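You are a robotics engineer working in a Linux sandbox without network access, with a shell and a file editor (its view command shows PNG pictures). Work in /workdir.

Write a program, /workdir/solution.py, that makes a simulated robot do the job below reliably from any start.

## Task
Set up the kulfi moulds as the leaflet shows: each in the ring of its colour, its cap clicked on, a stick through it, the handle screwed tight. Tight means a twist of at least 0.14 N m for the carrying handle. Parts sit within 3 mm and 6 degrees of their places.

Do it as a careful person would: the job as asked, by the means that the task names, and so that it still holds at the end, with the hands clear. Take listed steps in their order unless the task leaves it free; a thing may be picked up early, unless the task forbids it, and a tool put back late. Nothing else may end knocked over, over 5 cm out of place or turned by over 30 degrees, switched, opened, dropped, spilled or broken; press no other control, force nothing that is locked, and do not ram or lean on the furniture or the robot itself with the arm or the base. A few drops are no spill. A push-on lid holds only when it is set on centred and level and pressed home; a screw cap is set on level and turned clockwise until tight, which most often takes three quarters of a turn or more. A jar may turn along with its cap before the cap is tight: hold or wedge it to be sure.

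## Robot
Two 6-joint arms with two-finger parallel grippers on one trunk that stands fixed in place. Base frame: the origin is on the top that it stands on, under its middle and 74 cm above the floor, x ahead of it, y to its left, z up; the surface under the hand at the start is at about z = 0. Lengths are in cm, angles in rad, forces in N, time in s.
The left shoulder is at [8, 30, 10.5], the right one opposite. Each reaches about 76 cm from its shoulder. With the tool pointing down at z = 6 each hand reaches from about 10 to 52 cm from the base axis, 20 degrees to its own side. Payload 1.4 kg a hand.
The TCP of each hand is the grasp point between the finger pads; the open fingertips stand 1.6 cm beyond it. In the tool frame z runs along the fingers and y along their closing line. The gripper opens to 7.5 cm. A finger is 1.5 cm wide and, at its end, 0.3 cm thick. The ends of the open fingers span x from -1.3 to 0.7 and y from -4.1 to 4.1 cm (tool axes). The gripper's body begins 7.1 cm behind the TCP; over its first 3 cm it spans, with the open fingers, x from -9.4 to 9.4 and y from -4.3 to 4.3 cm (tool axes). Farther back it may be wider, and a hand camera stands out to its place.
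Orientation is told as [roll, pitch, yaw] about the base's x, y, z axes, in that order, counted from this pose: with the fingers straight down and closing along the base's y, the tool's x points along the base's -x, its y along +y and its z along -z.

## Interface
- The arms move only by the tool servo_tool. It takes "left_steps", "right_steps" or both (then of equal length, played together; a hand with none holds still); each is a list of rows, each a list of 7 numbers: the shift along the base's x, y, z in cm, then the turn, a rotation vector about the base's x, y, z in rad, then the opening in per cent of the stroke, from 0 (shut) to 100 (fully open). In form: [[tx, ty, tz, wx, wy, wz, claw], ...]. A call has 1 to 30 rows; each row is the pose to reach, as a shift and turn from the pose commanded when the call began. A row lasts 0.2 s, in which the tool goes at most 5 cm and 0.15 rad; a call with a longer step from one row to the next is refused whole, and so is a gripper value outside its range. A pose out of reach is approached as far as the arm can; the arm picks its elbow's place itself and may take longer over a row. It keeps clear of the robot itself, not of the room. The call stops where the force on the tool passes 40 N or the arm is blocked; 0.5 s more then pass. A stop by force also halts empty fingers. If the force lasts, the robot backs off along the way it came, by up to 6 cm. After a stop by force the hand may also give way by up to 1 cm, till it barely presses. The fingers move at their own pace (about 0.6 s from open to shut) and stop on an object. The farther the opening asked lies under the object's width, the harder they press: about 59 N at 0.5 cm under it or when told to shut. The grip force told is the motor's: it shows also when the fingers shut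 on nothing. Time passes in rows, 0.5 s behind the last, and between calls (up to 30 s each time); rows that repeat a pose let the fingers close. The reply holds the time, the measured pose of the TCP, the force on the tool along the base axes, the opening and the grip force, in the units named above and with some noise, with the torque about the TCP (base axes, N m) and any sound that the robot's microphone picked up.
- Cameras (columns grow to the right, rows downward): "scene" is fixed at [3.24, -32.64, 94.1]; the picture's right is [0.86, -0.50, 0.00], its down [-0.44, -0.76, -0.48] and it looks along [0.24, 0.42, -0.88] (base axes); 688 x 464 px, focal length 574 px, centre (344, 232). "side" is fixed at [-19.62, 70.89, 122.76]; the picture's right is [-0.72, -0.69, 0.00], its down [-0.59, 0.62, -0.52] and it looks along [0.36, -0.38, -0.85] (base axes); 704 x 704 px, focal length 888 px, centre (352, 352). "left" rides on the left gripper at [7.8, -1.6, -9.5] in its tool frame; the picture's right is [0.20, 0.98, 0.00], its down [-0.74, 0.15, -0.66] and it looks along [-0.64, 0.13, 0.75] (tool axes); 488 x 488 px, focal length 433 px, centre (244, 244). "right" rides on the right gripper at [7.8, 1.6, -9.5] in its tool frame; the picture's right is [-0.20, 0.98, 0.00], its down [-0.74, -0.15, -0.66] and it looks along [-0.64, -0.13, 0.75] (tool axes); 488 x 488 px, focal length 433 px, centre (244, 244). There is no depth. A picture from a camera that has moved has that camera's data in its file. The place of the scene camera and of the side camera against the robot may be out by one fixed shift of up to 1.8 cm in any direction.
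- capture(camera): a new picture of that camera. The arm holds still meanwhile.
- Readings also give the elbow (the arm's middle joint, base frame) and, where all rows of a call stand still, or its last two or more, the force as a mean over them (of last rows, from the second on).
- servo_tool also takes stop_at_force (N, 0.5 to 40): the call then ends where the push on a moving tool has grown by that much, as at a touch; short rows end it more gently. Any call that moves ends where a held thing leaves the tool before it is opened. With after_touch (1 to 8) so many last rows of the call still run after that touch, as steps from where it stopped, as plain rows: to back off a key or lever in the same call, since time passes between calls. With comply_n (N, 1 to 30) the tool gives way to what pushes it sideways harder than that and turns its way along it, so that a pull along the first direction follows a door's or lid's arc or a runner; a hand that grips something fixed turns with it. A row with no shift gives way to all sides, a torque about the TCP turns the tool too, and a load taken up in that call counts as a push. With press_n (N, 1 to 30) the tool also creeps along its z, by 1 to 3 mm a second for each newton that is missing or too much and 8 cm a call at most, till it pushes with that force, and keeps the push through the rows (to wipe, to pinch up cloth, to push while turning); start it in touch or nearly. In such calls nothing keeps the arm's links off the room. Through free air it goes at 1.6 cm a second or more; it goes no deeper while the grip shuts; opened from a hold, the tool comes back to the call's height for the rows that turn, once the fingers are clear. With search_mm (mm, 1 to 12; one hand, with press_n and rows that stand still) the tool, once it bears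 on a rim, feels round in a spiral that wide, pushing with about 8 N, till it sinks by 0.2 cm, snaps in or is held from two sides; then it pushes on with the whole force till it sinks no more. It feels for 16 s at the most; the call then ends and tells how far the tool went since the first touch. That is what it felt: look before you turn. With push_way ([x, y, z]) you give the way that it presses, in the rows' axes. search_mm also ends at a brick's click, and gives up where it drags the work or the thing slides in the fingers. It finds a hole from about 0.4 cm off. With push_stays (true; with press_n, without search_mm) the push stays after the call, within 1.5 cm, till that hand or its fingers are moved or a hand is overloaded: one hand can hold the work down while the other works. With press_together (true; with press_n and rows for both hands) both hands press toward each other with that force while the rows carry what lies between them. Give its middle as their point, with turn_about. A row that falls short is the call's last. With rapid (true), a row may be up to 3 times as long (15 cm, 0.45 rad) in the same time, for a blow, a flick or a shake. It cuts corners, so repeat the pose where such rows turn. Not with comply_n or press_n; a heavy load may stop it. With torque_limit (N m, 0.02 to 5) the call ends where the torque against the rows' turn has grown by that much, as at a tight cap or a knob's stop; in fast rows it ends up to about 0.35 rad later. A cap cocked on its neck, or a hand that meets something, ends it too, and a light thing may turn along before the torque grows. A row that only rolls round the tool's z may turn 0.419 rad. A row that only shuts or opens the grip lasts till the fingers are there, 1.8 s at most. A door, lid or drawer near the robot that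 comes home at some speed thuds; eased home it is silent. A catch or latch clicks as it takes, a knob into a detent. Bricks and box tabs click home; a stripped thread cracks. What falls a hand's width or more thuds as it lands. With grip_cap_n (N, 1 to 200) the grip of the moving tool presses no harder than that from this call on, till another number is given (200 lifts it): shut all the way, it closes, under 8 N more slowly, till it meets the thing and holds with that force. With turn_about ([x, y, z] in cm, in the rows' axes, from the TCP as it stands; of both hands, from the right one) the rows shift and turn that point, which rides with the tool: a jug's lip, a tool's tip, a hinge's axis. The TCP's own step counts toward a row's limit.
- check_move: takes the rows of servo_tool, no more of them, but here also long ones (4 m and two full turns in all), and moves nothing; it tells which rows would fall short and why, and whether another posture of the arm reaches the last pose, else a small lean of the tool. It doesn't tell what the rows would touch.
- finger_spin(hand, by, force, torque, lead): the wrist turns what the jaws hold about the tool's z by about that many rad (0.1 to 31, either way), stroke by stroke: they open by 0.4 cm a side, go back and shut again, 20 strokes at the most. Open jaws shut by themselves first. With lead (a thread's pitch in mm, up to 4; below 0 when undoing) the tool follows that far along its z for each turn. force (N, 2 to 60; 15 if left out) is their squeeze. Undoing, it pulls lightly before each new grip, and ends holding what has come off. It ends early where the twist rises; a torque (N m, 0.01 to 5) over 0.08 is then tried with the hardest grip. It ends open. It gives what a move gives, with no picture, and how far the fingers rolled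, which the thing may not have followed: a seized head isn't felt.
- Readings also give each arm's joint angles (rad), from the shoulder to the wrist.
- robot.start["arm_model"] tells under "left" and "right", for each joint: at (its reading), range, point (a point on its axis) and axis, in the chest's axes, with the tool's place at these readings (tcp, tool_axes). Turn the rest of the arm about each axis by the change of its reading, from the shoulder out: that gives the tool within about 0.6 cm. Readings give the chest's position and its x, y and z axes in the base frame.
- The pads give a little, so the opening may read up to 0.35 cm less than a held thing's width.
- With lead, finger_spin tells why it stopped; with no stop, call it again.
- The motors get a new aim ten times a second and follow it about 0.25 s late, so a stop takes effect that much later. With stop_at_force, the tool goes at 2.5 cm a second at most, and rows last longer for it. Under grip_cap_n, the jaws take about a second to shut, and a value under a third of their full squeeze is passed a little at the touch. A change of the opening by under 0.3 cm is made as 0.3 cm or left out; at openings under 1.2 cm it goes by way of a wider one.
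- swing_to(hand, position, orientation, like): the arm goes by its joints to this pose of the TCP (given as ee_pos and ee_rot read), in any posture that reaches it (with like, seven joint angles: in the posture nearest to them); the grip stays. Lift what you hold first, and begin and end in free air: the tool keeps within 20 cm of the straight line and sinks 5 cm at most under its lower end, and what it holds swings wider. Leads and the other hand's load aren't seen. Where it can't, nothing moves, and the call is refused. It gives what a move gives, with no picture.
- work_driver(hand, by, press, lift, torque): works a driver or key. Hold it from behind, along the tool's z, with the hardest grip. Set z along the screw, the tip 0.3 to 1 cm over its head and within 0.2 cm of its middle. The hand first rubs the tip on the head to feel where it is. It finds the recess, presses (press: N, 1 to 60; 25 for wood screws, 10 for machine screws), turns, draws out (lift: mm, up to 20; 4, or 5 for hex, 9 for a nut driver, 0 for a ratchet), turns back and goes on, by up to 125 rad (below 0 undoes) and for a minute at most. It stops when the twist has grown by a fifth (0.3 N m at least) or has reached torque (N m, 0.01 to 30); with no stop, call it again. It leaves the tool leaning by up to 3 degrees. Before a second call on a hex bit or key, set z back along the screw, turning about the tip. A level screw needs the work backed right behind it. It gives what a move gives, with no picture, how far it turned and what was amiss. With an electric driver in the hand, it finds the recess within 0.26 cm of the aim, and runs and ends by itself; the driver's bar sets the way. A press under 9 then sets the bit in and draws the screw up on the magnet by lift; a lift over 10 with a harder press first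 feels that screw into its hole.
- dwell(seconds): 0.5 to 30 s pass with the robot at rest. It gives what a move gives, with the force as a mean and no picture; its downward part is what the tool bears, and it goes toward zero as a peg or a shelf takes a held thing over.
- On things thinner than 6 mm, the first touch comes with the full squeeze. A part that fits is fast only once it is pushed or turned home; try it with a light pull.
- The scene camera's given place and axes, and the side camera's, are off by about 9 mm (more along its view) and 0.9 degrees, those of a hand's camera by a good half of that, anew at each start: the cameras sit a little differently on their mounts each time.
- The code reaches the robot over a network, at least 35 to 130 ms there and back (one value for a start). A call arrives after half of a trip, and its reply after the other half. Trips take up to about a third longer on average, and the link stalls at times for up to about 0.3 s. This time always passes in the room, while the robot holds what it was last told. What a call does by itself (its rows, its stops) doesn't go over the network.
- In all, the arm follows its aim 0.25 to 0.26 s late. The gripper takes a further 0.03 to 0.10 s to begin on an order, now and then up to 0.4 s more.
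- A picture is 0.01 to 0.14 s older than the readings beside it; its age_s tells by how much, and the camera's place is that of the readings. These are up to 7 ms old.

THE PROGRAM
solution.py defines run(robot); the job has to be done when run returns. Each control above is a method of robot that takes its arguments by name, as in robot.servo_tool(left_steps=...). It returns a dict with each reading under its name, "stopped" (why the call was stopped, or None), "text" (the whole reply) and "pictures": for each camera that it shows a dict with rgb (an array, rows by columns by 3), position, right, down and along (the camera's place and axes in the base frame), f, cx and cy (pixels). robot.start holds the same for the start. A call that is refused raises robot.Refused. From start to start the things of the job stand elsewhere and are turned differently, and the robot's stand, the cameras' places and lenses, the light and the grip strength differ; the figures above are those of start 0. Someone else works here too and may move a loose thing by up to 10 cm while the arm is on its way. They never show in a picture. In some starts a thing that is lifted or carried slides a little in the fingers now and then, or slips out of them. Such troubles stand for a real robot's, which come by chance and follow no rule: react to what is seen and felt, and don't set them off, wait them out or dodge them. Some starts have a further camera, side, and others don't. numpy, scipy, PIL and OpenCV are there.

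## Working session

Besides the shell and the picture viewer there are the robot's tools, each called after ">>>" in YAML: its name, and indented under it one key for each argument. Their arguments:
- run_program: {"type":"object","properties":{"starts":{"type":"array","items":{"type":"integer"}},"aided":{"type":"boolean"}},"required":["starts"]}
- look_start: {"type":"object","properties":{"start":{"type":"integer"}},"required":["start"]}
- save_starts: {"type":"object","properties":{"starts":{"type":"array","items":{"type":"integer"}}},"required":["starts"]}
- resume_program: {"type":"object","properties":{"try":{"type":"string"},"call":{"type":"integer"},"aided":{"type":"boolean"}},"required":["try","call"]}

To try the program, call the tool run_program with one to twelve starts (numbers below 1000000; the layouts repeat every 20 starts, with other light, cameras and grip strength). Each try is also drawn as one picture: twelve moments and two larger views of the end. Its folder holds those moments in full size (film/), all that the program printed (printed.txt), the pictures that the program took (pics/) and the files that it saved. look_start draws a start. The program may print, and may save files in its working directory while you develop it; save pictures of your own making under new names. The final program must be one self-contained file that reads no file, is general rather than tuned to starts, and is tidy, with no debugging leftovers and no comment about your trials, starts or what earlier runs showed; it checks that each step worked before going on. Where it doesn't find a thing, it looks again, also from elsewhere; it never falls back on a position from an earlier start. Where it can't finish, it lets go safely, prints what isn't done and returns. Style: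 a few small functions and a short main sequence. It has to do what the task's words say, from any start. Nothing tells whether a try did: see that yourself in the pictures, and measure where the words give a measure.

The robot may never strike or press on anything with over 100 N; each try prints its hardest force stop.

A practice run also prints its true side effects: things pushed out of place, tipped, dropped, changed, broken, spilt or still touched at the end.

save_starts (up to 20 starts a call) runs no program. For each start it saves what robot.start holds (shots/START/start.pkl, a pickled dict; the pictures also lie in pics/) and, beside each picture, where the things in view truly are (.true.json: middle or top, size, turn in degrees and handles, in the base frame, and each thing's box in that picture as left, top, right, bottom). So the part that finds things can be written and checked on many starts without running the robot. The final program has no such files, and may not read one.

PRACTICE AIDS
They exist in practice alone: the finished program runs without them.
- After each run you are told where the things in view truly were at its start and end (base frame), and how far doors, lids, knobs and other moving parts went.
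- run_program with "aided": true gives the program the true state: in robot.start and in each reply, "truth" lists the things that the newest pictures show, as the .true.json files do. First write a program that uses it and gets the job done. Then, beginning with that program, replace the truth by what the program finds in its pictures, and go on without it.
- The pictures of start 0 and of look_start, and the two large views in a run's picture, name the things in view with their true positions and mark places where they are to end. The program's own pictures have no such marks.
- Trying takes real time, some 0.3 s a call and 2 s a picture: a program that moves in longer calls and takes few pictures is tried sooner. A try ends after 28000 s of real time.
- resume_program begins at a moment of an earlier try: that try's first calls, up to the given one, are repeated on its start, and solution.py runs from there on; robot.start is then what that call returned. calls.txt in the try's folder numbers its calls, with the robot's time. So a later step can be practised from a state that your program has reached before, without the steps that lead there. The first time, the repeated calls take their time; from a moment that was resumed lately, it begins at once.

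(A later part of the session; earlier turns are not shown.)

```bash
cd /workdir; cat src/80_look.py; cat dev/xq.py dev/w2.py dev/w3.py
```

```text
# ---------------------------------------------------------------- looking round

# Until the table has been looked at, the arms keep above all that may stand on it and in front of where the leaflet may lean.
UNSEEN = [Solid(shift([30, 0, 0]), (200, 200, 15)), Solid(shift([38, 0, 0]) @ turn(1, LEAFLET_LEAN) @ shift([30, 0, 0]), (30, 200, 200))]
RANDOM = np.random.default_rng(0)
CLOSE_UPS = np.array([turn(2, heading * DEG) @ turn(1, (90 + dip) * DEG) @ turn(2, (90 + spin) * DEG) @ shift([0, 0.2 * distance, -distance])
                      for heading, dip, spin, distance in grid(np.arange(0, 360, 12), [5, 15, 25, 35, 45, 55], [-60, -40, -20, 0, 20, 40, 60], [22, 26, 31, 37, 44])])


class Hand(Arm):
    """An arm with its camera, the postures that it looks from, and what it holds (held is that part's pose in the tool frame)."""

    def __init__(self, robot, side):
        super().__init__(robot, side)
        self.camera, self.part, self.held = HandCamera(self), None, None
        self.parking = np.array([1.4 if side == "left" else -1.4, -0.4, 1.3, 1.1, 0, 0])
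        self.lookouts = RANDOM.uniform([-1.9, -1.1, 0.5, -0.3, -1.3, -1.9], [1.9, 1.2, 2.6, 1.45, 1.3, 1.9], (14000, 6))

    @property
    def load(self):
        return NO_BALLS if self.part is None else carried(self.held, self.part.balls)

    def check_grip(self):
        low, high = self.part.widths
        if not low < self.width < high:
            raise Failed(f"the {self.side} hand hasn't got the {self.part}")

    def holding(self, frame, height):
        """The tool pose, turned no more than need be, that has the held part at a height on a frame's axis."""
        now = inv(frame) @ self.pose @ self.held
        return frame @ shift(height * UP) @ inv(standing(pos(now), now[:3, 2])) @ now @ inv(self.held)

    def over(self, seat, height):
        """The tool pose that has the held part by height over its entry, on the arc along which the shoulder lowers it in."""
        return self.arc(self.holding(seat, self.part.entry - 0.25), pos(self.held), height + 0.25)

    def sight(self, points):
        """How well each point is seen from each lookout, from 0 to 1, and the way from it to the camera."""
        cameras, points = np.float32(self.forward(self.lookouts) @ self.camera.mount), np.float32(points)
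        local = apply(inv(cameras), points)
        across, down = np.moveaxis(local[..., :2] / np.maximum(local[..., 2:], 1), -1, 0)
        open_view = (abs(across) < 0.5) & (down > -0.5) & ((down < -0.14) | ((abs(across) < 0.23) & (down < 0.45)))
        return open_view * ((72 - np.linalg.norm(local, axis=-1)) / 27).clip(0, 1), pos(cameras)[:, None] - points

    def sight_from_above(self, points):
        sight, ways = self.sight(points)
        return sight * ((unit(ways)[..., 2] - 0.4) / 0.4).clip(0, 1), ways[:, 0]


class Watcher:
    """The two hands and the fixed cameras, and the scene as they have seen it."""

    def __init__(self, robot):
        self.robot, self.scene = robot, Scene()
        self.hands = [Hand(robot, "left"), Hand(robot, "right")]
        self.corrections = {name: np.eye(4) for name in ("scene", "side") if name in robot.start["pictures"]}
        for hand in self.hands:
            hand.lookouts = np.vstack([q[self.room(hand).gaps(q, FULL_OPENING).min(-1) > 3.5] for q in np.split(hand.lookouts, 10)])

    def other(self, hand):
        return self.hands[hand is self.hands[0]]

    def room(self, hand, *but, now=False):
        """What a hand has to keep clear of, now or once the other is parked."""
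        known, other = UNSEEN + POLE if self.scene.spots is None else self.scene.solids(*but), self.other(hand)
        return Room(hand, known + arm_solids(other, other.q if now else other.parking))

    def move(self, hand, q, within=0.01):
        """Takes a hand through free air to joint angles q."""
        if abs(hand.q - q).max() > within:
            hand.swing(self.room(hand, hand.part, now=True).route(q, hand.load, hand.lookouts))

    def park(self, hand):
        self.move(hand, hand.parking, 0.15)

    def travel(self, hand, q):
        self.park(self.other(hand))
        self.move(hand, q)

    def look(self, hand, picture=None):
        picture = picture or self.robot.capture(camera=hand.side)["pictures"][hand.side]
        view = hand.camera.view(picture, hand.width)
        other = self.other(hand)
        robot = POLE + arm_solids(hand, view.q)[:3] + arm_solids(other, other.q)[:-1]
        return view.without([solid.corners for solid in robot]).without([apply(other.pose, finger) for finger in hand_solids(other.width)], 8)

    def look_from(self, hand, q):
        self.travel(hand, q)
        return self.without_loads(self.look(hand))

    def without_loads(self, view):
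        return view.without([solid.corners for hand in self.hands if hand.part for solid in hand.part.shape.solids(hand.pose @ hand.held)])

    def vantage(self, hand, tool, point):
        """The joint angles nearest to a tool pose at which the camera has a point well in sight, and not behind a held cap."""
        steps = grid([0, 2, 4, 6, 9, 12], [0, 2, 4, 6], [0, 10, 20, 30, 40])
        ahead = unit((tool @ hand.camera.mount)[:3, 2] * [1, 1, 0])
        tools = shift(steps[:, 1:2] * UP - steps[:, :1] * ahead) @ tool @ turn(1, steps[:, 2] * DEG)
        q, (across, down, along) = hand.inverse(tools), apply(inv(tools @ hand.camera.mount), point[None])[:, 0].T
        gaps = self.room(hand, hand.part).gaps(q, hand.width, hand.load).min(-1)
        costs = steps @ [1, 1, 0.25] + 200 * (-0.42 - down / along).clip(0) + 200 * (abs(across) / along - 0.35).clip(0)
        costs += 80 * (down / along + 0.26).clip(0) * isinstance(hand.part, Cap)
        return q[np.where((joint_room(q) > 0.05) & (gaps >= min(gaps[0], 1.5)), costs, 1e3 + costs[0] + steps.sum(1)).argmin()]

    def watch(self, hand, point, *across):
        """Brings the other hand to where its camera has a clear, near view of a point by this one's fingers, square to some directions."""
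        other, cameras = self.other(hand), shift(point) @ CLOSE_UPS
        q, ways = other.inverse(cameras @ inv(other.camera.mount)), pos(cameras) - point
        costs = 4 * ((unit(ways) @ np.transpose(across))**2).sum(1) + np.linalg.norm(ways, axis=1) / 15 + 0.15 * abs(q - other.q).sum(1) + 0.3 * (q[:, 4:]**2).sum(1)
        best = np.argsort(np.where(joint_room(q) > 0.05, costs, np.inf))[:1000]
        gaps = self.room(other, now=True).gaps(q[best], FULL_OPENING).min(-1)
        rays = point + unit(ways[best])[:, None] * np.arange(3, 16, 0.5)[:, None]
        hidden = 1 - np.min([solid.gap(rays).min(1) for solid in self.scene.things(hand.part)], 0).clip(0, 1.2)
        able = (joint_room(q[best]) > 0.05) & (gaps > 1.5)
        for k in best[able][np.argsort((costs[best] + 3 * hidden + 1.5 * (3.2 - gaps).clip(0))[able])[:20:3]]:
            with suppress(Failed):
                return self.move(other, q[k])
        raise Failed(f"the {other.side} hand can't get a view of the {hand.part}")

    def fixed_views(self):
        """Views from the fixed cameras, with the hands out of the way."""
        self.travel(self.hands[0], self.hands[0].parking)
        robot, views = POLE + [solid for hand in self.hands for solid in arm_solids(hand, hand.q)], {}
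        for name, correction in self.corrections.items():
            picture = self.robot.capture(camera=name)["pictures"][name]
            views[name] = View(picture, correction @ camera_pose(picture)).without([solid.corners for solid in robot])
            views[name].grey = table_grey(views[name])
        return views

    def scan(self, points, need, most):
        """Yields views of some points, up to so many a hand, each time from the lookout that shows most of what is still needed."""
        sights = {hand: hand.sight_from_above(points) for hand in self.hands}
        suited = np.argmax([np.sort(sight, 0)[-8:].sum(0) + 0.01 * sight.sum(0) for sight, _ in sights.values()], 0)
        for hand in sorted(self.hands, key=lambda hand: abs(hand.q - hand.parking).max() < 0.15):
            sight, eyes = sights[hand]
            own, fresh = need * (suited == self.hands.index(hand)), RANDOM.uniform(0.7, 1, len(eyes))
            enough = 0.015 * (need**2).sum()
            for _ in range(most):
                gains = (np.minimum(sight, own) * own).sum(1) * fresh
                if gains.max() <= enough:
                    break
                best = (gains / (6 + abs(hand.lookouts - hand.q).sum(1))).argmax()
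                view = self.look_from(hand, hand.lookouts[best])
                own = (own - sight[best] * sample(view.free, view.pixels(points)).clip(0.3)).clip(0)
                fresh *= (np.linalg.norm(eyes - eyes[best], axis=1) / 12).clip(0, 1)
                yield view

    def spot_stand(self, view, low=(0, -50), high=(60, 50)):
        """The stand's fit in a view, or None."""
        guess, score = Overhead([view], low, high).stand(self.scene.tops)
        fit = self.scene.fit_stand(view, guess) if score > 1.3 else None
        return fit if fit and fit.support > 0.65 - 0.035 * sum(mould.done for mould in self.scene.moulds) and fit.seen > 120 else None

    def locate_stand(self):
        """Finds the stand roughly, with a fixed camera or else with the hands'."""
        points = grid(np.arange(20, 48, 4.0), np.arange(-36, 37, 4.0), [5])
        for views in (self.fixed_views().values(), self.scan(points, np.full(len(points), 2.0), 8)):
            for fit in filter(None, map(self.spot_stand, views)):
                return self.scene.move_stand(fit.pose)
        raise Failed("the stand is nowhere to be seen")

    def sight_stand(self, hand):
        """Looks at the stand in postures that differ as much as they can."""
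        sight, variety, sightings = hand.sight_from_above(apply(self.scene.stand, 1.3 * RING_PLACES + 5 * UP))[0].mean(1), 2.5, []
        for _ in range(10):
            q = hand.lookouts[(sight**1.5 * variety * RANDOM.uniform(0.8, 1, len(sight))).argmax()]
            variety = np.minimum(variety, np.linalg.norm((hand.lookouts - q) * [1, 1, 1, 1.5, 1.5, 1], axis=1))
            view = self.look_from(hand, q)
            sightings.append((view, self.spot_stand(view, pos(self.scene.stand) - 22, pos(self.scene.stand) + 22)))
            if sum(fit is not None for _, fit in sightings) == 6:
                break
        return [(view, fit) for view, fit in sightings if fit]

    def calibrate(self, hand, anchored):
        """Calibrates a hand on the stand, which keeps its known place if anchored and not moved. Returns the views taken."""
        for _ in range(3):
            sightings = self.sight_stand(hand)
            if len(sightings) >= 4:
                stand, misfits = hand.camera.calibrate(sightings, level(sightings[-1][1].pose), 6)
                if anchored and np.linalg.norm(difference(stand, self.scene.stand) * [1, 1, 1, 0, 0, 30]) < 1.5:
                    stand, misfits = hand.camera.calibrate(sightings, self.scene.stand, 0.05)
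                if np.sort(misfits)[-2] < 10 and misfits[-1] < 25:
                    self.scene.move_stand(stand)
                    return [self.look(hand, view.picture) for view, _ in sightings]
            self.locate_stand()
        raise Failed(f"the {hand.side} hand's camera can't be calibrated")

    def get_ready(self):
        """Raises the hands, calibrates all cameras on the stand and maps the table."""
        for hand in self.hands:
            frame = shift(pos(hand.pose)) @ turn(2, hand.q[0])
            hand.line(frame @ shift([-1, 0, 11]) @ turn(1, -27 * DEG) @ inv(frame) @ hand.pose, 2.5)
        self.locate_stand()
        first, second = sorted(self.hands, key=lambda hand: np.linalg.norm(pos(hand.base) - pos(self.scene.stand)))
        views = self.calibrate(first, False) + self.calibrate(second, True)
        views += self.scan(*self.unseen(views), 8)
        for name, view in self.fixed_views().items():
            fit = self.spot_stand(view)
            if fit:
                self.corrections[name] = self.scene.stand @ inv(fit.pose)
                view.pose = self.corrections[name] @ view.pose
                views.append(view)
        self.scene.map_fixtures(self.overhead(views))
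        self.find(self.scene.moulds + self.scene.caps + [self.scene.handle], views)

    def overhead(self, views):
        y = pos(self.scene.stand)[1]
        return Overhead(views, (-4, y - 58), (68, y + 58))

    def unseen(self, views):
        """Points of the table where parts may lie, and how many more good looks each needs."""
        overhead = self.overhead(views)
        points = overhead.places[::6, ::6] + 3 * UP
        looks = overhead.map("table", 3)[::6, ::6, 1] if views else 0 * points[..., 0]
        robot = POLE + [solid for hand in self.hands for solid in arm_solids(hand, hand.q)[:2]]
        open_ground = np.min([solid.gap(points - 2.8 * UP) for solid in robot + self.scene.things(*self.scene.parts)], 0) > 1
        wanted = open_ground & (abs(points[..., 0] - 28) < 27) & (abs(points[..., 1] - pos(self.scene.stand)[1] - 3) < 46)
        return points[wanted], (1.5 - looks[wanted]).clip(0)

    def find_holder(self):
        middle = pos(self.scene.holder[0].pose) * [1, 1, 0] if self.scene.holder else pos(self.scene.stand) - [0, 26, 0]
        points = middle + grid([-6, 0, 6], [-9, 0, 9], [8])
        self.scene.map_holder(self.overhead(list(self.scan(points, np.full(len(points), 3.0), 5))))

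    def find(self, parts, views):
        """Finds parts in some views, and takes more views for those that are missing or doubtful."""
        for least in (0.58, 0.52, 0.46, 0.42):
            overhead, doubts = self.overhead(views), []
            for part in sorted(parts, key=lambda part: part.shade == "white"):
                fit = self.scene.search(part, overhead, 6 if part.shade == "white" else 3) if views else None
                part.pose = fit.pose if fit and fit.merit > least else None
                doubts += [apply(fit.pose, part.shape.core)[1]] if fit and 0.25 < fit.merit <= least else []
            parts = [part for part in parts if part.pose is None]
            if not parts:
                return
            points, need = self.unseen(views)
            if len(doubts) < len(parts):
                views = views + list(self.scan(points, need + 0.3, 5))
            if doubts:
                views = views + list(self.scan(np.array(doubts), np.full(len(doubts), 1.8), 4))


# ---------------------------------------------------------------- development harness
import pickle,time,os,traceback,io,sys,types
np.set_printoptions(precision=2,suppress=True,linewidth=200)
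PICS=[];CALLS=[];MARKS=[];VIEWS={};TRUTH={};EVENTS=[]
def ev(*a):
    t=' '.join(str(x) for x in a);EVENTS.append(f"c{len(CALLS)+C0[0]} p{len(PICS)-1} t{NOW[0]:.0f} {t}")
NOW=[0];C0=[0];T0=[0];FAILS=[0];BUDGET=[2300,9]
class Proxy:
    def __init__(s,r): s._r=r;s.start=r.start;s.Refused=r.Refused;s.last=r.start;s.truth(r.start)
    def truth(s,o):
        for t in o.get('truth') or []:
            if 'stick' not in t['name']: TRUTH[t['name']]=dict(t,at=len(PICS))
        if o.get('truth'): TRUTH['sticks']=[t for t in o['truth'] if 'stick' in t['name']]
    def __getattr__(s,n):
        if n.startswith('__'): raise AttributeError(n)
        def f(**k):
            if NOW[0]-T0[0]>BUDGET[0] or FAILS[0]>BUDGET[1]: raise RuntimeError('dev budget')
            o=getattr(s._r,n)(**k);CALLS.append((n,k,{a:b for a,b in o.items() if a!='pictures'}));NOW[0]=o.get('time_s',NOW[0])
            if n=='capture':
                p=o['pictures'][k['camera']];p['n']=len(PICS);s.truth(o)
                PICS.append(dict(cam=k['camera'],pic={a:b for a,b in p.items() if a!='rgb'},read={a:b for a,b in s.last.items() if a not in('pictures','truth','text','arm_model')},truth=o.get('truth'),call=len(CALLS)+C0[0]))
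            else:
                s.last=o
                extra=[l for l in o['text'].split('\n') if l and not l.startswith(('left_','right_','chest','time_s','left joints','right joints'))]
                if extra or o['stopped']: ev('##',o['stopped'],extra)
            return o
        return f
def keepview(v):
    n=v.picture.get('n')
    return None if n is None else dict(n=n,pose=v.pose.copy(),grey=v.grey,free=np.packbits(v.free>.5))
_fit=Fit.__init__
def _logfit(s,shape,guess,views,*a,**k):
    _fit(s,shape,guess,views,*a,**k)
    if len(views)==1 and views[0].image.shape[2]==3 and 'n' in views[0].picture:
        v=views[0];name=[n for n,x in globals().items() if x is shape]
        MARKS.append(dict(view=keepview(v),shape=name[0] if name else '?',guess=guess,pose=s.pose,support=s.support,seen=s.seen,uv=v.pixels(apply(s.pose,shape.outline(pos(inv(s.pose)@v.pose))[0])).astype(np.float32)))
Fit.__init__=_logfit
def dumpstate(job):
    sc=job.scene;so=lambda L:[(x.pose,x.half,x.radius,x.least) for x in L]
    return dict(stand=sc.stand,boards=so(sc.boards),leaflet=so(sc.leaflet),holder=so(sc.holder),clutter=so(sc.clutter),spots=sc.spots,parts=[dict(vars(p)) for p in sc.parts],corr=dict(job.corrections),
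        hands=[dict(base=h.base,offset=h.offset,q=h.q,aim=h.aim,opening=h.opening,width=h.width,held=h.held,part=None if h.part is None else sc.parts.index(h.part),mount=h.camera.mount,told=h.camera.told,grey=h.camera.grey,lookouts=h.lookouts if not STATES else None) for h in job.hands],time=NOW[0],call=len(CALLS)+C0[0],npic=len(PICS))
STATES=[]
def checkpoint(job): STATES.append(dumpstate(job))
def save(): pickle.dump(STATES,open('states.pkl','wb'));pickle.dump(dict(pics=PICS,calls=CALLS,marks=MARKS,states=STATES,views=VIEWS),open('log.pkl','wb'));open('events.txt','w').write('\n'.join(EVENTS)+'\n')
def truename(p): return p.shade+{'Mould':' kulfi mould','Cap':' mould cap'}.get(type(p).__name__,'?')
def err(p):
    t=TRUTH.get(truename(p))
    if p.pose is None: return 'NONE'
    return '' if not t else f"e{(p.middle-t['centre']).round(2)} {np.arccos(min(1,p.pose[2,2]))/DEG:.0f}/{t['tilt']:.0f}"
def run(robot):
    robot=Proxy(robot);T0[0]=robot.start['time_s'];t0=time.process_time()
    try: work(robot)
    except Exception: ev(traceback.format_exc());print(traceback.format_exc()[-(500 if 'dev budget' not in traceback.format_exc() else 30):])
    finally: ev('cpu',round(time.process_time()-t0),'MB',__import__('resource').getrusage(0).ru_maxrss//1024);save()
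_map=Scene.map_fixtures
def _m(s,o): VIEWS['survey']=[keepview(v) for v in o.views];_map(s,o)
Scene.map_fixtures=_m
_search=Scene.search
def _s(s,p,o,*a):
    f=_search(s,p,o,*a);ev('search',p,len(o.views),f and round(f.merit,2),f and err(placed(p,f.pose)));return f
Scene.search=_s
_cal=HandCamera.calibrate
def _c(s,*a):
    r=_cal(s,*a);ev('cal',s.arm.side,pos(r[0]),r[1].round(1),TRUTH.get('kulfi stand',{}).get('centre'));return r
HandCamera.calibrate=_c
def shapename(shape):
    for n,x in list(globals().items()):
        if x is shape: return n
        if isinstance(x,type) and getattr(x,'top',None) is shape: return n+'.top'
    return '?'
def mark(kind,shape,shade,guess,v,slack,f):
    MARKS.append(dict(kind=kind,view=keepview(v),shape=shapename(shape),shade=shade,guess=guess,slack=slack,pose=f.pose,support=f.support,seen=f.seen,merit=getattr(f,'filled',0),uv=v.pixels(apply(f.pose,shape.outline(pos(inv(f.pose)@v.pose))[0])).astype(np.float32)))
    ev(kind,shapename(shape),shade,f'f{getattr(f,"filled",0):.2f} s{f.support:.2f} n{f.seen}',f.x[:3],(f.x[3:6]/DEG).round(1))
Fit.__init__=_fit
_lc=look_closely
def look_closely(shape,shade,guess,views,slack):
    f=_lc(shape,shade,guess,views,slack)
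    for view in views: mark('fit',shape,shade,guess,view,slack,f)
    return f
_fs=Scene.fit_stand
def _f(s,view,guess,*a):
    f=_fs(s,view,guess,*a);seated=[p for p in s.moulds+s.caps+s.sticks if p.done]
    shape=Group([RING]*6+[PLATE]+[p.top for p in seated],[*RING_PLACES,(0,0,0)]+[RING_PLACES[p.ring]+p.rest*UP for p in seated])
    mark('fit',shape,'stand',guess,view,a,f);return f
Scene.fit_stand=_f
def wrap(cls,name,after=None):
    f=getattr(cls,name)
    def g(s,*a,**k):
        r=f(s,*a,**k);ev('.'+name,*(after(s,r,*a) if after else ()));return r
    setattr(cls,name,g)
def tiltof(P): return round(np.arccos(min(1,abs(P[2,2])))/DEG)
wrap(Job,'take',lambda s,r,m,*a:(m.part,m.hand.side,'cost',round(m.cost,1),'tilt',tiltof(m.hand.pose),'w',m.hand.width,'held',pos(inv(m.hand.held))))
wrap(Job,'spot',lambda s,r,h,p,*a:(p,err(p)))
wrap(Job,'find_seat',lambda s,r,h,*a:(h.q,'tilt',tiltof(h.pose)))
wrap(Job,'let_go')
wrap(Job,'watch',lambda s,r,h,p,*a:(pos(s.other(h).pose@s.other(h).camera.mount)-p,))
wrap(Job,'straighten',lambda s,r,p:(p,))
wrap(Arm,'settle',lambda s,r,g,p=(0,0,0):(difference(g@shift(p),s.pose@shift(p))*[1,1,1,57,57,57],s.force))
def findstate(robot):
    import glob
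    best=(9,);qs=[Arm(robot,side).q for side in('left','right')]
    for f in sorted(glob.glob('/workdir/runs/*/states.pkl'))[::-1][:40]:
        S=pickle.load(open(f,'rb'))
        for st in S:
            e=abs(st['time']-robot.start['time_s'])*.05+max(abs(q-d['q']).max() for q,d in zip(qs,st['hands']))
            if e<best[0]-1e-6: best=(e,S,st,f)
    ev('state',best[0],best[3],best[2]['time'],robot.start['time_s'])
    if best[0]>.15: raise RuntimeError('no state')
    return best[1:3]
def restore(robot):
    S,st=findstate(robot);C0[0]=st['call'];NOW[0]=st['time']
    job=Job.__new__(Job);job.robot=robot;sc=job.scene=Scene();job.corrections=st['corr']
    sc.stand,sc.spots=st['stand'],st['spots']
    if 'fixtures' in st: st['leaflet'],st['holder']=st['fixtures'][:2],st['fixtures'][2:]
    for n in('boards','leaflet','holder','clutter'): setattr(sc,n,[Solid(*x) for x in st[n]])
    for p,d in zip(sc.parts,st['parts']): vars(p).update(d)
    job.hands=[]
    for side,d,d0 in zip(('left','right'),st['hands'],S[0]['hands']):
        h=Hand.__new__(Hand);Arm.__init__(h,robot,side);c=h.camera=HandCamera.__new__(HandCamera);c.arm=h;c.mount,c.told,c.grey=d['mount'],d['told'],d['grey']
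        h.base,h.offset,h.aim,h.opening,h.held,h.lookouts=d['base'],d['offset'],d['aim'],d['opening'],d['held'],d0['lookouts']
        h.part=None if d['part'] is None else sc.parts[d['part']];h.parking=np.array([1.4 if side=='left' else -1.4,-.4,1.3,1.1,0,0]);job.hands.append(h)
    return job
def report(job):
    st=TRUTH.get('kulfi stand');out=[]
    print(len(PICS),'pics',len(CALLS),'calls',round(NOW[0]),'s; not done:',[str(p) for p in job.scene.parts if not p.done])

_nm=next_move
def next_move(job,parts):
    t=time.process_time();move=_nm(job,parts);ev('MOVE',len(STATES)-1,'call',STATES[-1]['call'],move.part,move.hand.side,round(move.cost,1),move.goal is not None and pos(move.goal),round(time.process_time()-t,1));return move
_fi=Failed.__init__
def _fail(s,*a): FAILS[0]+=1;ev('FAILED',*a);_fi(s,*a)
Failed.__init__=_fail
def work(robot):
    if robot.start['time_s']>1: job=restore(robot)
    else: job=Job(robot)
    sc=job.scene
    try:
        if sc.spots is None: job.get_ready()
        if not any(p.done for p in sc.caps):
            if not any(p.done for p in sc.moulds): job.lay_out([cap for cap in sc.caps if hemmed_in(job,cap)])
            job.install(sc.moulds);job.lay_out([sc.handle])
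        if not any(p.done for p in sc.sticks): job.install(sc.caps)
        job.install(sc.sticks);job.install([sc.handle])
    except Failed as e: print('Stopped:',e)
    finally: checkpoint(job);job.finish();print(len(PICS),'pics',len(CALLS),'calls')
```

```bash
cd /workdir; cat src/50_things.py src/60_scene.py
```

```text
# ---------------------------------------------------------------- shapes

MOULD = Turned([(1.19, 0, 2.19, 7.67), (2.19, 7.67, 2.19, 8.8)], [(1.19, 0), (2.19, 8.8), (2.045, 8.8)])
CAP = Turned([(2.52, 0, 2.52, 1.01), (0.84, 1, 0.84, 1.89)], [(2.52, 0), (2.52, 1.01), (0.84, 1.03), (0.84, 1.89), (0.55, 1.89)])
STICK = Turned([(0.3, 0, 0.3, 13.5)], [(0.3, 0), (0.3, 13.5)])
STICK_IN_HOLDER = Turned([(0.3, 3.5, 0.3, 13.5)], [(0.38, 3.5), (0.3, 13.5)])
HANDLE = Turned([(0.98, 0, 0.98, 1.27), (0.98, 1.27, 0.41, 1.84), (0.41, 1.84, 0.41, 9.8), (0.5, 9.8, 1.57, 10.1), (1.57, 10.1, 1.57, 11.8), (1.57, 11.8, 1.12, 12.1)],
                [(0.98, 0), (0.98, 1.27), (1.57, 10.1), (1.57, 11.8, -1, 0), (1.12, 12.1)])
KNOB = Turned([(1.57, 10.1, 1.57, 12.1)], [(1.57, 12.1)])
RING = Turned([], [(2.74, 5, -1, 0.12), (2.74, 4.9, 0.12, 1), (1.96, 5, 0.4, 1), (1.82, 4.6, -1, 0.1)])
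RING_EDGE = Turned([], [(2.74, 5)])
PLATE = Turned([], [(10, 4.85, -1, 0.2)])
RING_PLACES = pos(turn(2, np.arange(6) * 60 * DEG) @ shift([7, 0, 0]))
HOLDER_PLACES = grid([-2, 2], [-5, 0, 5], [0.9])
SHAFT = Turned([(0.3, 4, 0.3, 13.5)], [(0.3, 13.5)])
BOARD = Slab((14.5, 11), 0.9)
LEAFLET, LEAFLET_LEAN = Slab((9.5, 21), 0.2), 28 * DEG


def headings(step, most=180):
    return turn(2, np.arange(-most, most + (most < 180), step) * DEG)


def leaning(tilt, height, step=360):
    """Poses of a thing that leans by tilt toward each heading, with its foot at that height."""
    return list(shift(height * UP) @ headings(step) @ turn(1, tilt * DEG))


# ---------------------------------------------------------------- finding things

class Overhead:
    """What some views show of a part of the table, as maps at chosen heights."""

    CELL = 0.5

    def __init__(self, views, low, high):
        axes = [np.arange(a, b, self.CELL) for a, b in zip(low[:2], high[:2])]
        self.views, self.places = views, grid(*axes, [0]).reshape(len(axes[0]), -1, 3)
        self.bounds, self.maps = (low, high), {}

    def map(self, shade, z):
        """The weighted votes for a shade, and the weights."""
        if (shade, z) not in self.maps:
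            shades, points = list(SHADES) if shade in SHADES else [shade], self.places.reshape(-1, 3) + z * UP
            votes = np.zeros((len(points), len(shades) + 1), np.float32)
            for view in self.views:
                uv = view.pixels(points)
                seen = np.flatnonzero(sample(view.free, uv))
                weights = (view.f / 13 / np.linalg.norm(points[seen] - pos(view.pose), axis=-1)).clip(0, 1.3)**2
                votes[seen] += np.transpose([view.tint(name, uv[seen]) * weights for name in shades] + [weights])
            self.maps.update({(name, z): votes[:, [k, -1]].reshape(len(self.places), -1, 2).copy() for k, name in enumerate(shades)})
        return self.maps[shade, z]

    def share(self, shade, cuts):
        """For each place, the share of the shade under masks, given as (height, mask), that are centred on it."""
        votes = sum(cv2.filter2D(self.map(shade, z), -1, mask.astype(np.float32), borderType=cv2.BORDER_CONSTANT) for z, mask in cuts)
        return votes[..., 0] / (votes[..., 1] + 0.08 * sum(mask.sum() for _, mask in cuts) + 1e-6)

    def window(self, radius):
        steps = np.arange(-round(radius / self.CELL), round(radius / self.CELL) + 1) * self.CELL
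        return grid(steps, steps, [0]).reshape(len(steps), -1, 3)

    def likely(self, shape, shade, rests, count=1, allowed=1):
        """The poses at which the shade best fills the shape and not its surroundings."""
        rests = np.array([shift(-apply(rest, shape.core).mean(0) * [1, 1, 0]) @ rest for rest in rests])
        scores, window = [], self.window(shape.size + 1.6)
        for rest in rests:
            heights = np.round(2 * apply(rest, shape.core)[:, 2]) / 2
            cuts = [(z, apply(inv(rest), window + z * UP)) for z in (heights if np.ptp(heights) > 2 else heights[len(heights) // 2:][:1])]
            inner = self.share(shade, [(z, shape.inside(points, 0.1)) for z, points in cuts])
            inner += 0.7 * self.share("black", [(z, KNOB.inside(points, 0.1)) for z, points in cuts]) - 0.4 if shape is HANDLE else 0
            scores.append(inner - 0.8 * self.share(shade, [(z, shape.inside(points, 1.6) & ~shape.inside(points, 0.5)) for z, points in cuts]))
        scores, poses, alike = np.array(scores) * allowed, [], rests[:, :3, 2] @ rests[:, :3, 2].T > 0.85
        while len(poses) < count and scores.max() > 0.15:
            k, i, j = np.unravel_index(scores.argmax(), scores.shape)
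            poses.append(shift(self.places[i, j]) @ rests[k])
            near = np.linalg.norm(self.places - self.places[i, j], axis=-1) < max(3, shape.size - 5)
            scores[:, near] *= 0.75 * ~alike[k, :, None]
        return poses

    def stand(self, tops):
        """The stand's likeliest pose and its score, from the circles (height, inner radius, outer radius) in which each ring's colour shows."""
        radii, turns, scores = np.linalg.norm(self.window(5), axis=-1), headings(3), 0
        for shade, place, circles in zip(COLOURS, RING_PLACES, tops):
            if shade != "white":
                match = self.share(shade, [(z, (radii >= inner) & (radii < outer)) for z, inner, outer in circles])
                match -= self.share(shade, [(z, abs(radii - outer - 1.3) < 0.6) for z, _, outer in circles])
                steps = np.round(apply(turns, place[None])[:, 0, :2] / self.CELL).astype(int) + 14
                scores += np.array([np.pad(match.clip(0), 14)[i:, j:][:match.shape[0], :match.shape[1]] for i, j in steps])
        k, i, j = np.unravel_index(scores.argmax(), scores.shape)
        return shift(self.places[i, j]) @ turns[k], scores.max()


def filling(view, shape, shade, pose):
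    """How much of the shape is in sight, and how much of that has the shade."""
    uv = view.pixels(apply(pose, shape.flesh))
    free = sample(view.free, uv)
    return free.mean(), ((view.tint(shade, uv) * free).sum() + 0.2) / (free.sum() + 0.5)


def refine(shape, shade, guess, views, slack, slip=1.5):
    """Fits a thing of one shade in the views that show it best. Its merit says how well it fits."""
    scales = [view.f / np.linalg.norm(pos(guess) - pos(view.pose)) for view in views]
    worth = [np.prod(filling(view, shape, shade, guess)) * scale for view, scale in zip(views, scales)]
    best = [k for k in np.argsort(worth)[::-1][:4] if worth[k] >= 0.3 * max(worth)]
    views, slip = [views[k] for k in best], slip if len(best) > 1 else 0.01
    reaches = np.round(max(scales[best[0]] / 13, 1) * np.array([12, 8, 5, 4]))
    rough = shade in SHADES and Fit(shape.silhouette, guess, [view.tinted(shade) for view in views], np.multiply(slack, [1, 1, 0.15, 0.2, 0.2, 1]), reaches, slip)
    fit = Fit(shape, guess, views, slack, (5, 4, 3, 2, 2), slip, rough.x if rough else None)
    fit.merit = fit.support * np.mean([filling(view, shape, shade, fit.pose)[1] for view in views]) * fit.seen / (fit.seen + 20)
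    if shape is STICK:
        fit.merit *= 1.25
    if shape is HANDLE:
        fit.merit *= (0.6 + np.mean([filling(view, KNOB, "black", fit.pose)[1] for view in views])) * fit.seen / (fit.seen + 60)
    return fit


def look_closely(shape, shade, guess, views, slack):
    """Fits a thing that lies within a centimetre of a guess in near views."""
    steps = grid(*[0.35 * np.arange(-int(room / 0.35), int(room / 0.35) + 1) for room in slack[:3]])
    starts = [np.r_[step, np.zeros(3 + 2 * len(views))] for step in steps[np.linalg.norm(steps / slack[:3], axis=1) < 1.01]]
    fits = [Fit(shape, guess, views, slack, (8, 6, 4, 3, 2, 2), start=start) for start in starts]
    fits += [refine(shape, shade, guess, views, slack)] if len(views) == 1 else []
    for fit in fits:
        fit.filled = np.mean([filling(view, shape, shade, fit.pose)[1] for view in views])
    return max(fits, key=lambda fit: fit.support * (1 + fit.filled) * fit.seen / (fit.seen + 20) * np.exp(-0.02 * np.sum((fit.x[:6] / slack)**2)))


# ---------------------------------------------------------------- the parts and the scene

def grip_poses(heights, tilts, depth=0.0, skews=(0,)):
    """Tool poses in a part's frame: the point of its axis at each height lies by depth beyond the TCP."""
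    return np.array([shift(height * UP) @ hand_pose(0, tilt * DEG) @ shift([0.2, 0, -depth]) @ turn(2, skew * DEG)
                     for height, tilt, skew in grid(heights, tilts, skews)])


def either_way(*tilts):
    return np.r_[tilts, np.negative(tilts)]


def axis_balls(*balls):
    return np.array([[0, 0, height, radius] for height, radius in balls], float)


class Part:
    """A loose part. Its pose has its foot for origin and its axis for z.

    shape, top: all of it, and what shows once it is home. rests: how it may lie about. balls: the room it takes in the hand.
    Heights of its foot: entry, where it meets its seat; seat, where the hand lets go; rest, where it ends.
    It is lined up by gap over its entry, to within play; a thin part takes both hands' cameras for that.
    It is best held by a hand that leans by best_tilt, and pressed home by one that leans by no more than most_tilt.
    """

    lift, opening, thin, most_tilt = 5.5, FULL_OPENING, False, 180

    def __init__(self, shade, ring=None):
        self.shade, self.ring = shade, ring
        self.pose, self.done, self.failed_tools = None, False, ()

    def __str__(self):
        return type(self).__name__.lower() if self.ring is None else f"{COLOURS[self.ring]} {type(self).__name__.lower()}"

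    @property
    def lying(self):
        return self.pose[2, 2] < 0.6

    @property
    def middle(self):
        return pos(self.pose @ shift(self.shape.length / 2 * UP))

    def grips(self, goal):
        """The grips that serve to take it to a goal on the table, or home if there is none."""
        if self.lying and goal is not None and goal[2, 2] < 0.6:
            return self.turning_grips
        return self.lying_grips if self.lying else self.standing_grips

    @property
    def shown(self):
        return self.top if self.done else self.shape

    def approach(self, tools):
        """From where the open hand comes in to these poses."""
        return 5 * unit(UP - tools[..., :3, 1] * tools[..., 2:3, 1])


class Mould(Part):
    shape, top = MOULD, Turned([(1.8, 4.7, 2.19, 7.67), (2.19, 7.67, 2.19, 8.8)], [(2.19, 8.8), (2.045, 8.8)])
    rests = leaning(0, 0.45) + leaning(83, 1.6, 18) + leaning(28, 0.8, 45)
    balls = axis_balls((1, 1.4), (3, 1.6), (5, 1.9), (7.3, 2.4))
    standing_grips = grip_poses([7.5], [5, 15, 25, 35, 45, -15, -30])
    lying_grips = grip_poses([7.2], either_way(48, 55, 62, 70, 83, 96, 110, 124), 0.2)
    turning_grips = grip_poses([7.2], either_way(70, 83, 96, 110), 0.2)
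    widths, force, best_tilt = (3.7, 4.7), 15, 22
    entry, seat, rest, gap, play = 5.0, 0.7, 0.7, 0.8, 0.3


class Cap(Part):
    shape = top = CAP
    rests = leaning(0, 0.45)
    balls = np.c_[circle(1.6, 0.6, 6)[0], np.full(6, 1.0)]
    standing_grips = lying_grips = turning_grips = grip_poses([0.62], [0, 7, 14, 20, 30, 40, 50, -12], 1.15)
    widths, force, best_tilt, most_tilt, opening = (4.6, 5.3), 40, 10, 20, 7.0
    entry, seat, rest, gap, play = 9.5, 8.7, 8.7, 1.6, 0.15


class Stick(Part):
    shape, top = STICK, Turned([(0.3, 9.7, 0.3, 13.5)], [(0.3, 13.5)])
    rests = leaning(90, 0.3, 5)[:36] + leaning(90, 1.2, 5)[:36]
    balls = axis_balls(*[(height, 0.4) for height in np.arange(0.3, 13.5, 1.6)])
    standing_grips = np.concatenate([grip_poses([height], [tilt], 0.6) for height, tilt in [(6.9, 22), (6.4, 30), (5.7, 38), (5.3, 46), (5.2, 54)]])
    lying_grips = grip_poses([4.5], either_way(48, 55, 62, 76, 90), 1.3)
    turning_grips = grip_poses([6.7], either_way(76, 90), 1.3)
    widths, force, best_tilt, opening, lift, thin = (0.25, 0.9), 40, 25, 3.0, 5.3, True
    entry, seat, rest, gap, play = 10.6, 7.6, 1.1, 0.7, 0.12

    @property
    def shown(self):
        return super().shown if self.done or self.lying else STICK_IN_HOLDER

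    def approach(self, tools):
        return super().approach(tools) if self.lying else -4.5 * tools[..., :3, 2]


class Handle(Part):
    shape = top = HANDLE
    rests = leaning(87, 1.4, 8)
    balls = axis_balls((0.8, 1.2), (3, 0.5), (5, 0.5), (7, 0.5), (9, 0.6), (11, 1.8))
    standing_grips = lying_grips = grip_poses([10.95], [52, 58, 64, 70], 0.7)
    turning_grips = np.concatenate([grip_poses([height], either_way(76, 90, 104), depth, (-18, 0, 18)) for height, depth in [(5, 1.1), (7.5, 1.1), (10.95, 1)]])
    widths, force, best_tilt, opening, thin = (0.45, 3.4), 50, 58, 5.5, True
    entry, seat, rest, gap, play = 6.6, 5.9, 5.35, 0.7, 0.1


TABLE = Solid(shift([30, 0, -10.5]), (200, 200, 10))     # floors count half a centimetre low, so that fingertips may reach them


class Scene:
    """Where everything is, as far as it is known."""

    def __init__(self):
        self.moulds, self.caps = ([kind(shade, ring) for ring, shade in enumerate(COLOURS)] for kind in (Mould, Cap))
        self.sticks, self.handle = [Stick("wood") for _ in COLOURS], Handle("white")
        self.parts = self.moulds + self.caps + self.sticks + [self.handle]
        self.stand, self.boards, self.leaflet, self.holder, self.clutter, self.spots = None, [], [], [], [], None

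    def overhang(self, points):
        """How far points lie beyond the edge of the nearest board."""
        beyond = [np.moveaxis(abs(apply(board.back, points)) - board.half, -1, 0) for board in self.boards]
        return np.min([corner_gap(x, y) for x, y, _ in beyond] + [np.full(points.shape[:-1], 99)], 0)

    def floor(self, points):
        return 0.9 * (self.overhang(points) < 0)

    def things(self, *but):
        """The solids that stand on the table."""
        stand = [] if self.stand is None else [Solid(self.stand @ shift(2.5 * UP), (0, 0, 2.5), 10), Solid(self.stand @ shift(5.8 * UP), (0, 0, 0.8), 1)]
        return self.leaflet + self.holder + stand + [solid for part in self.parts if part.pose is not None and part not in but for solid in part.shape.solids(part.pose)]

    def solids(self, *but):
        return [TABLE] + POLE + self.boards + self.clutter + self.things(*but)

    def stacks(self, part):
        """The solids that the rings may hold by the time that a part is taken home."""
        kinds = [] if part.done else {Cap: [Mould, Cap], Handle: [Mould, Cap, Stick]}.get(type(part), [])
        return [solid for ring in range(len(COLOURS)) for kind in kinds for solid in kind.top.solids(self.home(ring, kind.rest))]

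    def stack(self, part):
        """The part, and the parts under it in its ring."""
        column = [] if part.ring is None or not (part.done or part.thin) else [self.moulds[part.ring], self.caps[part.ring]]
        return [part] + column[:self.parts.index(part) // len(COLOURS)]

    def move_stand(self, pose):
        for part in self.parts:
            if part.done:
                part.pose = level(pose) @ inv(self.stand) @ part.pose
        self.stand = level(pose)

    def note_home(self, part):
        part.done, part.pose = True, self.seat(part) @ shift(part.rest * UP)

    def under(self, part):
        return {Cap: self.moulds, Stick: self.caps}[type(part)][part.ring] if isinstance(part, (Cap, Stick)) else None

    def seat(self, part):
        """The frame, at table height, on whose axis a part belongs."""
        under = self.under(part)
        return under.pose @ shift(-under.rest * UP) if under else self.home(part.ring, 0)

    def home(self, ring, height):
        return shift(pos(self.stand @ shift(height * UP + (0 if ring is None else RING_PLACES[ring]))))

    @property
    def free_rings(self):
        return set(range(len(COLOURS))) - {stick.ring for stick in self.sticks if stick.done}

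    @property
    def tops(self):
        """The heights and radii at which each ring's colour shows from above."""
        return [[(5, 0, 2.8), (10, 0, 2.5) if cap.done else (9.5, 0, 2.2)] if mould.done else [(5, 1.8, 2.8)] for mould, cap in zip(self.moulds, self.caps)]

    def fit_stand(self, view, guess, slack=(1.5, 1.5, 2.5, 0.07, 0.07, 0.1)):
        """The stand, with the parts that it has got, in one view, from a guess that is right to about half a centimetre."""
        seated = [part for part in self.moulds + self.caps + self.sticks if part.done]
        tips = [pos(inv(self.stand) @ part.pose @ shift(part.shape.length * UP)) for part in seated]
        places = [*RING_PLACES, (0, 0, 0)] + [(x, y, part.rest) for part, (x, y, _) in zip(seated, tips)]
        scale = view.f / np.linalg.norm(pos(guess) - pos(view.pose))
        rough = Fit(Group([RING_EDGE] * 6 + [PLATE] + [part.top.silhouette for part in seated], places), guess,
                    [view.tinted("pink", "blue", "orange", "yellow", "green")], slack, np.round(scale * np.array([0.7, 0.6, 0.45]) + 1))
        shape = Group([RING] * 6 + [PLATE] + [part.top for part in seated], places)
        return max((Fit(shape, guess, [view], slack, (5, 4, 3, 3, 2, 2, 2), start=start) for start in (rough.x, None)), key=lambda fit: fit.support)

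    def unhidden(self, views, point, *but):
        """The views without the things that stand in front of a point."""
        solids = [solid for solid in self.things(*but) if solid.corners[:, 2].max() > point[2] - 1.5]
        for view in views:
            eye = pos(view.pose)
            sight = np.linspace(eye, point, 30)
            yield view.without([solid.corners for solid in solids
                                if np.linalg.norm((pos(solid.pose) - eye)[:2]) < np.linalg.norm((point - eye)[:2]) + 1 and solid.gap(sight).min() < 7])

    def bare(self, view, stick):
        """The view without other things and the boards' edges, which look much like a lying stick."""
        rims = [apply(board.pose, np.array([[1, 1, 1], [-1, 1, 1], [-1, -1, 1], [1, -1, 1], [1, 1, 1]]) * board.half) for board in self.boards]
        edges = [rod(a, b, 0.6) for rim in rims for a, b in zip(rim, rim[1:])]
        return view.without([solid.corners for solid in edges]).without([solid.corners for solid in self.clutter + self.things(stick)], 12)

    def resting(self, shape, guess):
        """The poses near a guess in which a shape may rest on the table or the boards."""
        if guess[2, 2] > 0.6 and shape in (MOULD, CAP):
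            foot, radius = pos(guess @ shift(0.6 * shape.length * UP)) * [1, 1, 0], shape.cones[0, 0]
            beyond, *slope = self.overhang(foot + 0.5 * np.eye(4, 3, -1))
            poses = [shift(foot + z * UP) for z, able in ((0.9, beyond < 0.7), (0, beyond > radius - 0.7)) if able]
            if shape is CAP and -0.7 < beyond < radius + 0.3:
                poses += [standing(foot + z * UP, unit(UP + rise * unit(slope - beyond))) for z, rise in ((0.6, 0.22), (0.9, 0.36))]
            return poses + ([guess] if guess[2, 2] < 0.99 else [])
        ends, poses = apply(guess, np.outer([0.05, 0.93], shape.length * UP)) * [1, 1, 0], []
        for pair in (ends, ends[::-1])[:1 + (shape is HANDLE)]:
            floors = np.maximum(self.floor(pair), self.floor(pair.mean(0)[None]) * (shape is STICK))
            foot, head = pair + np.outer(floors + [shape.cones[0, 0], shape.cones[:, 2].max()], UP)
            poses.append(standing(foot - 0.05 * shape.length * unit(head - foot), unit(head - foot)))
        return poses

    def lying_at(self, spot, shape):
        return [self.resting(shape, spot @ lying @ shift(-shape.length / 2 * UP))[0] for lying in leaning(90, 0, 45)]

    def search(self, part, overhead, count=3):
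        """The fit of a part that is best in the overhead's views, or None."""
        points, shade, fits = overhead.places + 1.5 * UP, part.shade, []
        allowed = np.min([solid.gap(points) for solid in POLE + self.things(part)], 0) > 0.5
        if part.shape is STICK:
            overhead, shade = Overhead([self.bare(view, part) for view in overhead.views], *overhead.bounds), "thin wood"
        for guess in overhead.likely(part.shape, shade, part.rests, count, allowed):
            views = sorted(overhead.views, key=lambda view: -np.prod(filling(view, part.shape, part.shade, guess)) * view.f / np.linalg.norm(pos(view.pose) - pos(guess)))
            views = list(self.unhidden(views[:6], apply(guess, part.shape.core)[1], part))
            for pose in self.resting(part.shape, guess):
                loose = 0.04 if 1e-3 < abs(pose[2, 2]) < 0.999 else 0.003
                fits.append(refine(part.shape, shade, pose, views, (1.5, 1.5, 0.02, loose, loose, 0.2)))
        for fit in fits:
            fit.merit *= 0.6 if any(solid.gap(apply(fit.pose, part.shape.core)[1]) < -1 for solid in self.clutter) else 1
        return max(fits, key=lambda fit: fit.merit, default=None)

    def map_fixtures(self, overhead):
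        """Finds the boards, the leaflet, the sticks in their holder, and whatever else takes up room."""
        def fitted(shape, shade, guess):
            return Fit(shape, guess, [view.tinted(shade) for view in overhead.views], (1, 1, 0.005, 1e-4, 1e-4, 0.05), (10, 7, 5, 4)).pose

        self.boards = [Solid(fitted(BOARD, "wood", guess), (*BOARD.half, 0.4)) for guess in overhead.likely(BOARD, "wood", headings(4, 12), 2)]
        beyond = overhead.places[..., 0] > pos(self.stand)[0] + 12
        for guess in overhead.likely(LEAFLET, "white", headings(4, 16), 1, beyond):
            edge = fitted(LEAFLET, "table", guess) @ shift([-LEAFLET.half[0], 0, 0])
            self.leaflet = [Solid(edge @ turn(1, LEAFLET_LEAN) @ shift([1, 0, 15]), (1, LEAFLET.half[1], 16)), Solid(edge @ shift([11, 0, 1]), (10, LEAFLET.half[1], 1))]
        self.map_holder(overhead)
        self.map_clutter(overhead)

    def map_holder(self, overhead):
        """Finds the holder by the sticks that may still stand in it, and notes those that do."""
        places = {stick: place for stick, place in zip(self.sticks, HOLDER_PLACES) if not stick.done and (stick.pose is None or not stick.lying)}
        shafts, away = Group([SHAFT] * len(places), list(places.values())), np.linalg.norm(overhead.places - pos(self.stand), axis=-1)
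        allowed = (away > 12) * (np.linalg.norm(overhead.places - pos(self.holder[0].pose), axis=-1) < 12 if self.holder else self.floor(overhead.places) > 0)
        for guess in overhead.likely(shafts, "upright", headings(3, 15), 1, allowed):
            fit = Fit(shafts, guess, overhead.views, (0.5, 0.5, 0.005, 1e-4, 1e-4, 0.05), (4, 3, 3, 2), 1.5)
            poses = {stick: shift(pos(fit.pose @ shift(place))) for stick, place in places.items()}
            there = [stick for stick in poses if not self.holder or Fit(SHAFT, poses[stick], overhead.views, (0.1, 0.1, 0.01, 0.01, 0.01, 0.01), (3, 2, 2), 1).support > 0.55]
            if there:
                self.holder = [Solid(fit.pose @ shift(2.2 * UP), (4, 7.5, 2.2))]
            for stick in there:
                stick.pose = poses[stick]

    def map_clutter(self, overhead):
        table, wood = overhead.map("table", 0.5), overhead.map("wood", 0.5)
        seen, known = table[..., 1] > 0.1, np.min([solid.gap(overhead.places + 0.3 * UP) for solid in self.solids()[1:]], 0) < 1.5
        covered = cv2.morphologyEx((seen & ~known & (table[..., 0] < 0.3 * table[..., 1])).astype(np.uint8), cv2.MORPH_OPEN, np.ones((14, 14)))
        count, labels = cv2.connectedComponents(covered)
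        self.clutter = []
        for label in range(1, count):
            middle, size, angle = cv2.minAreaRect(overhead.places[labels == label][:, :2].astype(np.float32))
            pose, half = shift([*middle, 0]) @ turn(2, angle * DEG), np.divide(size, 2)
            self.clutter += [Solid(pose, (*half, 2.5)), Solid(pose, (*half + 1, 11), least=0.4)]
        bare = seen & (table[..., 0] + wood[..., 0] > 0.6 * table[..., 1])
        self.spots = overhead.places[::4, ::4][cv2.blur(bare.astype(np.float32), (14, 14))[::4, ::4] > 0.95]

    def free_spots(self, part):
        """Poses for a part to stand in, on level ground, and how much room each has."""
        floors = self.floor(self.spots[:, None] + circle(3.5, 0, 12)[0])
        spots = (self.spots + floors[:, :1] * UP)[np.ptp(floors, axis=1) == 0]
        return shift(spots), np.min([solid.gap(spots + 1.5 * UP) for solid in POLE + self.clutter + self.things(part)], 0)
```

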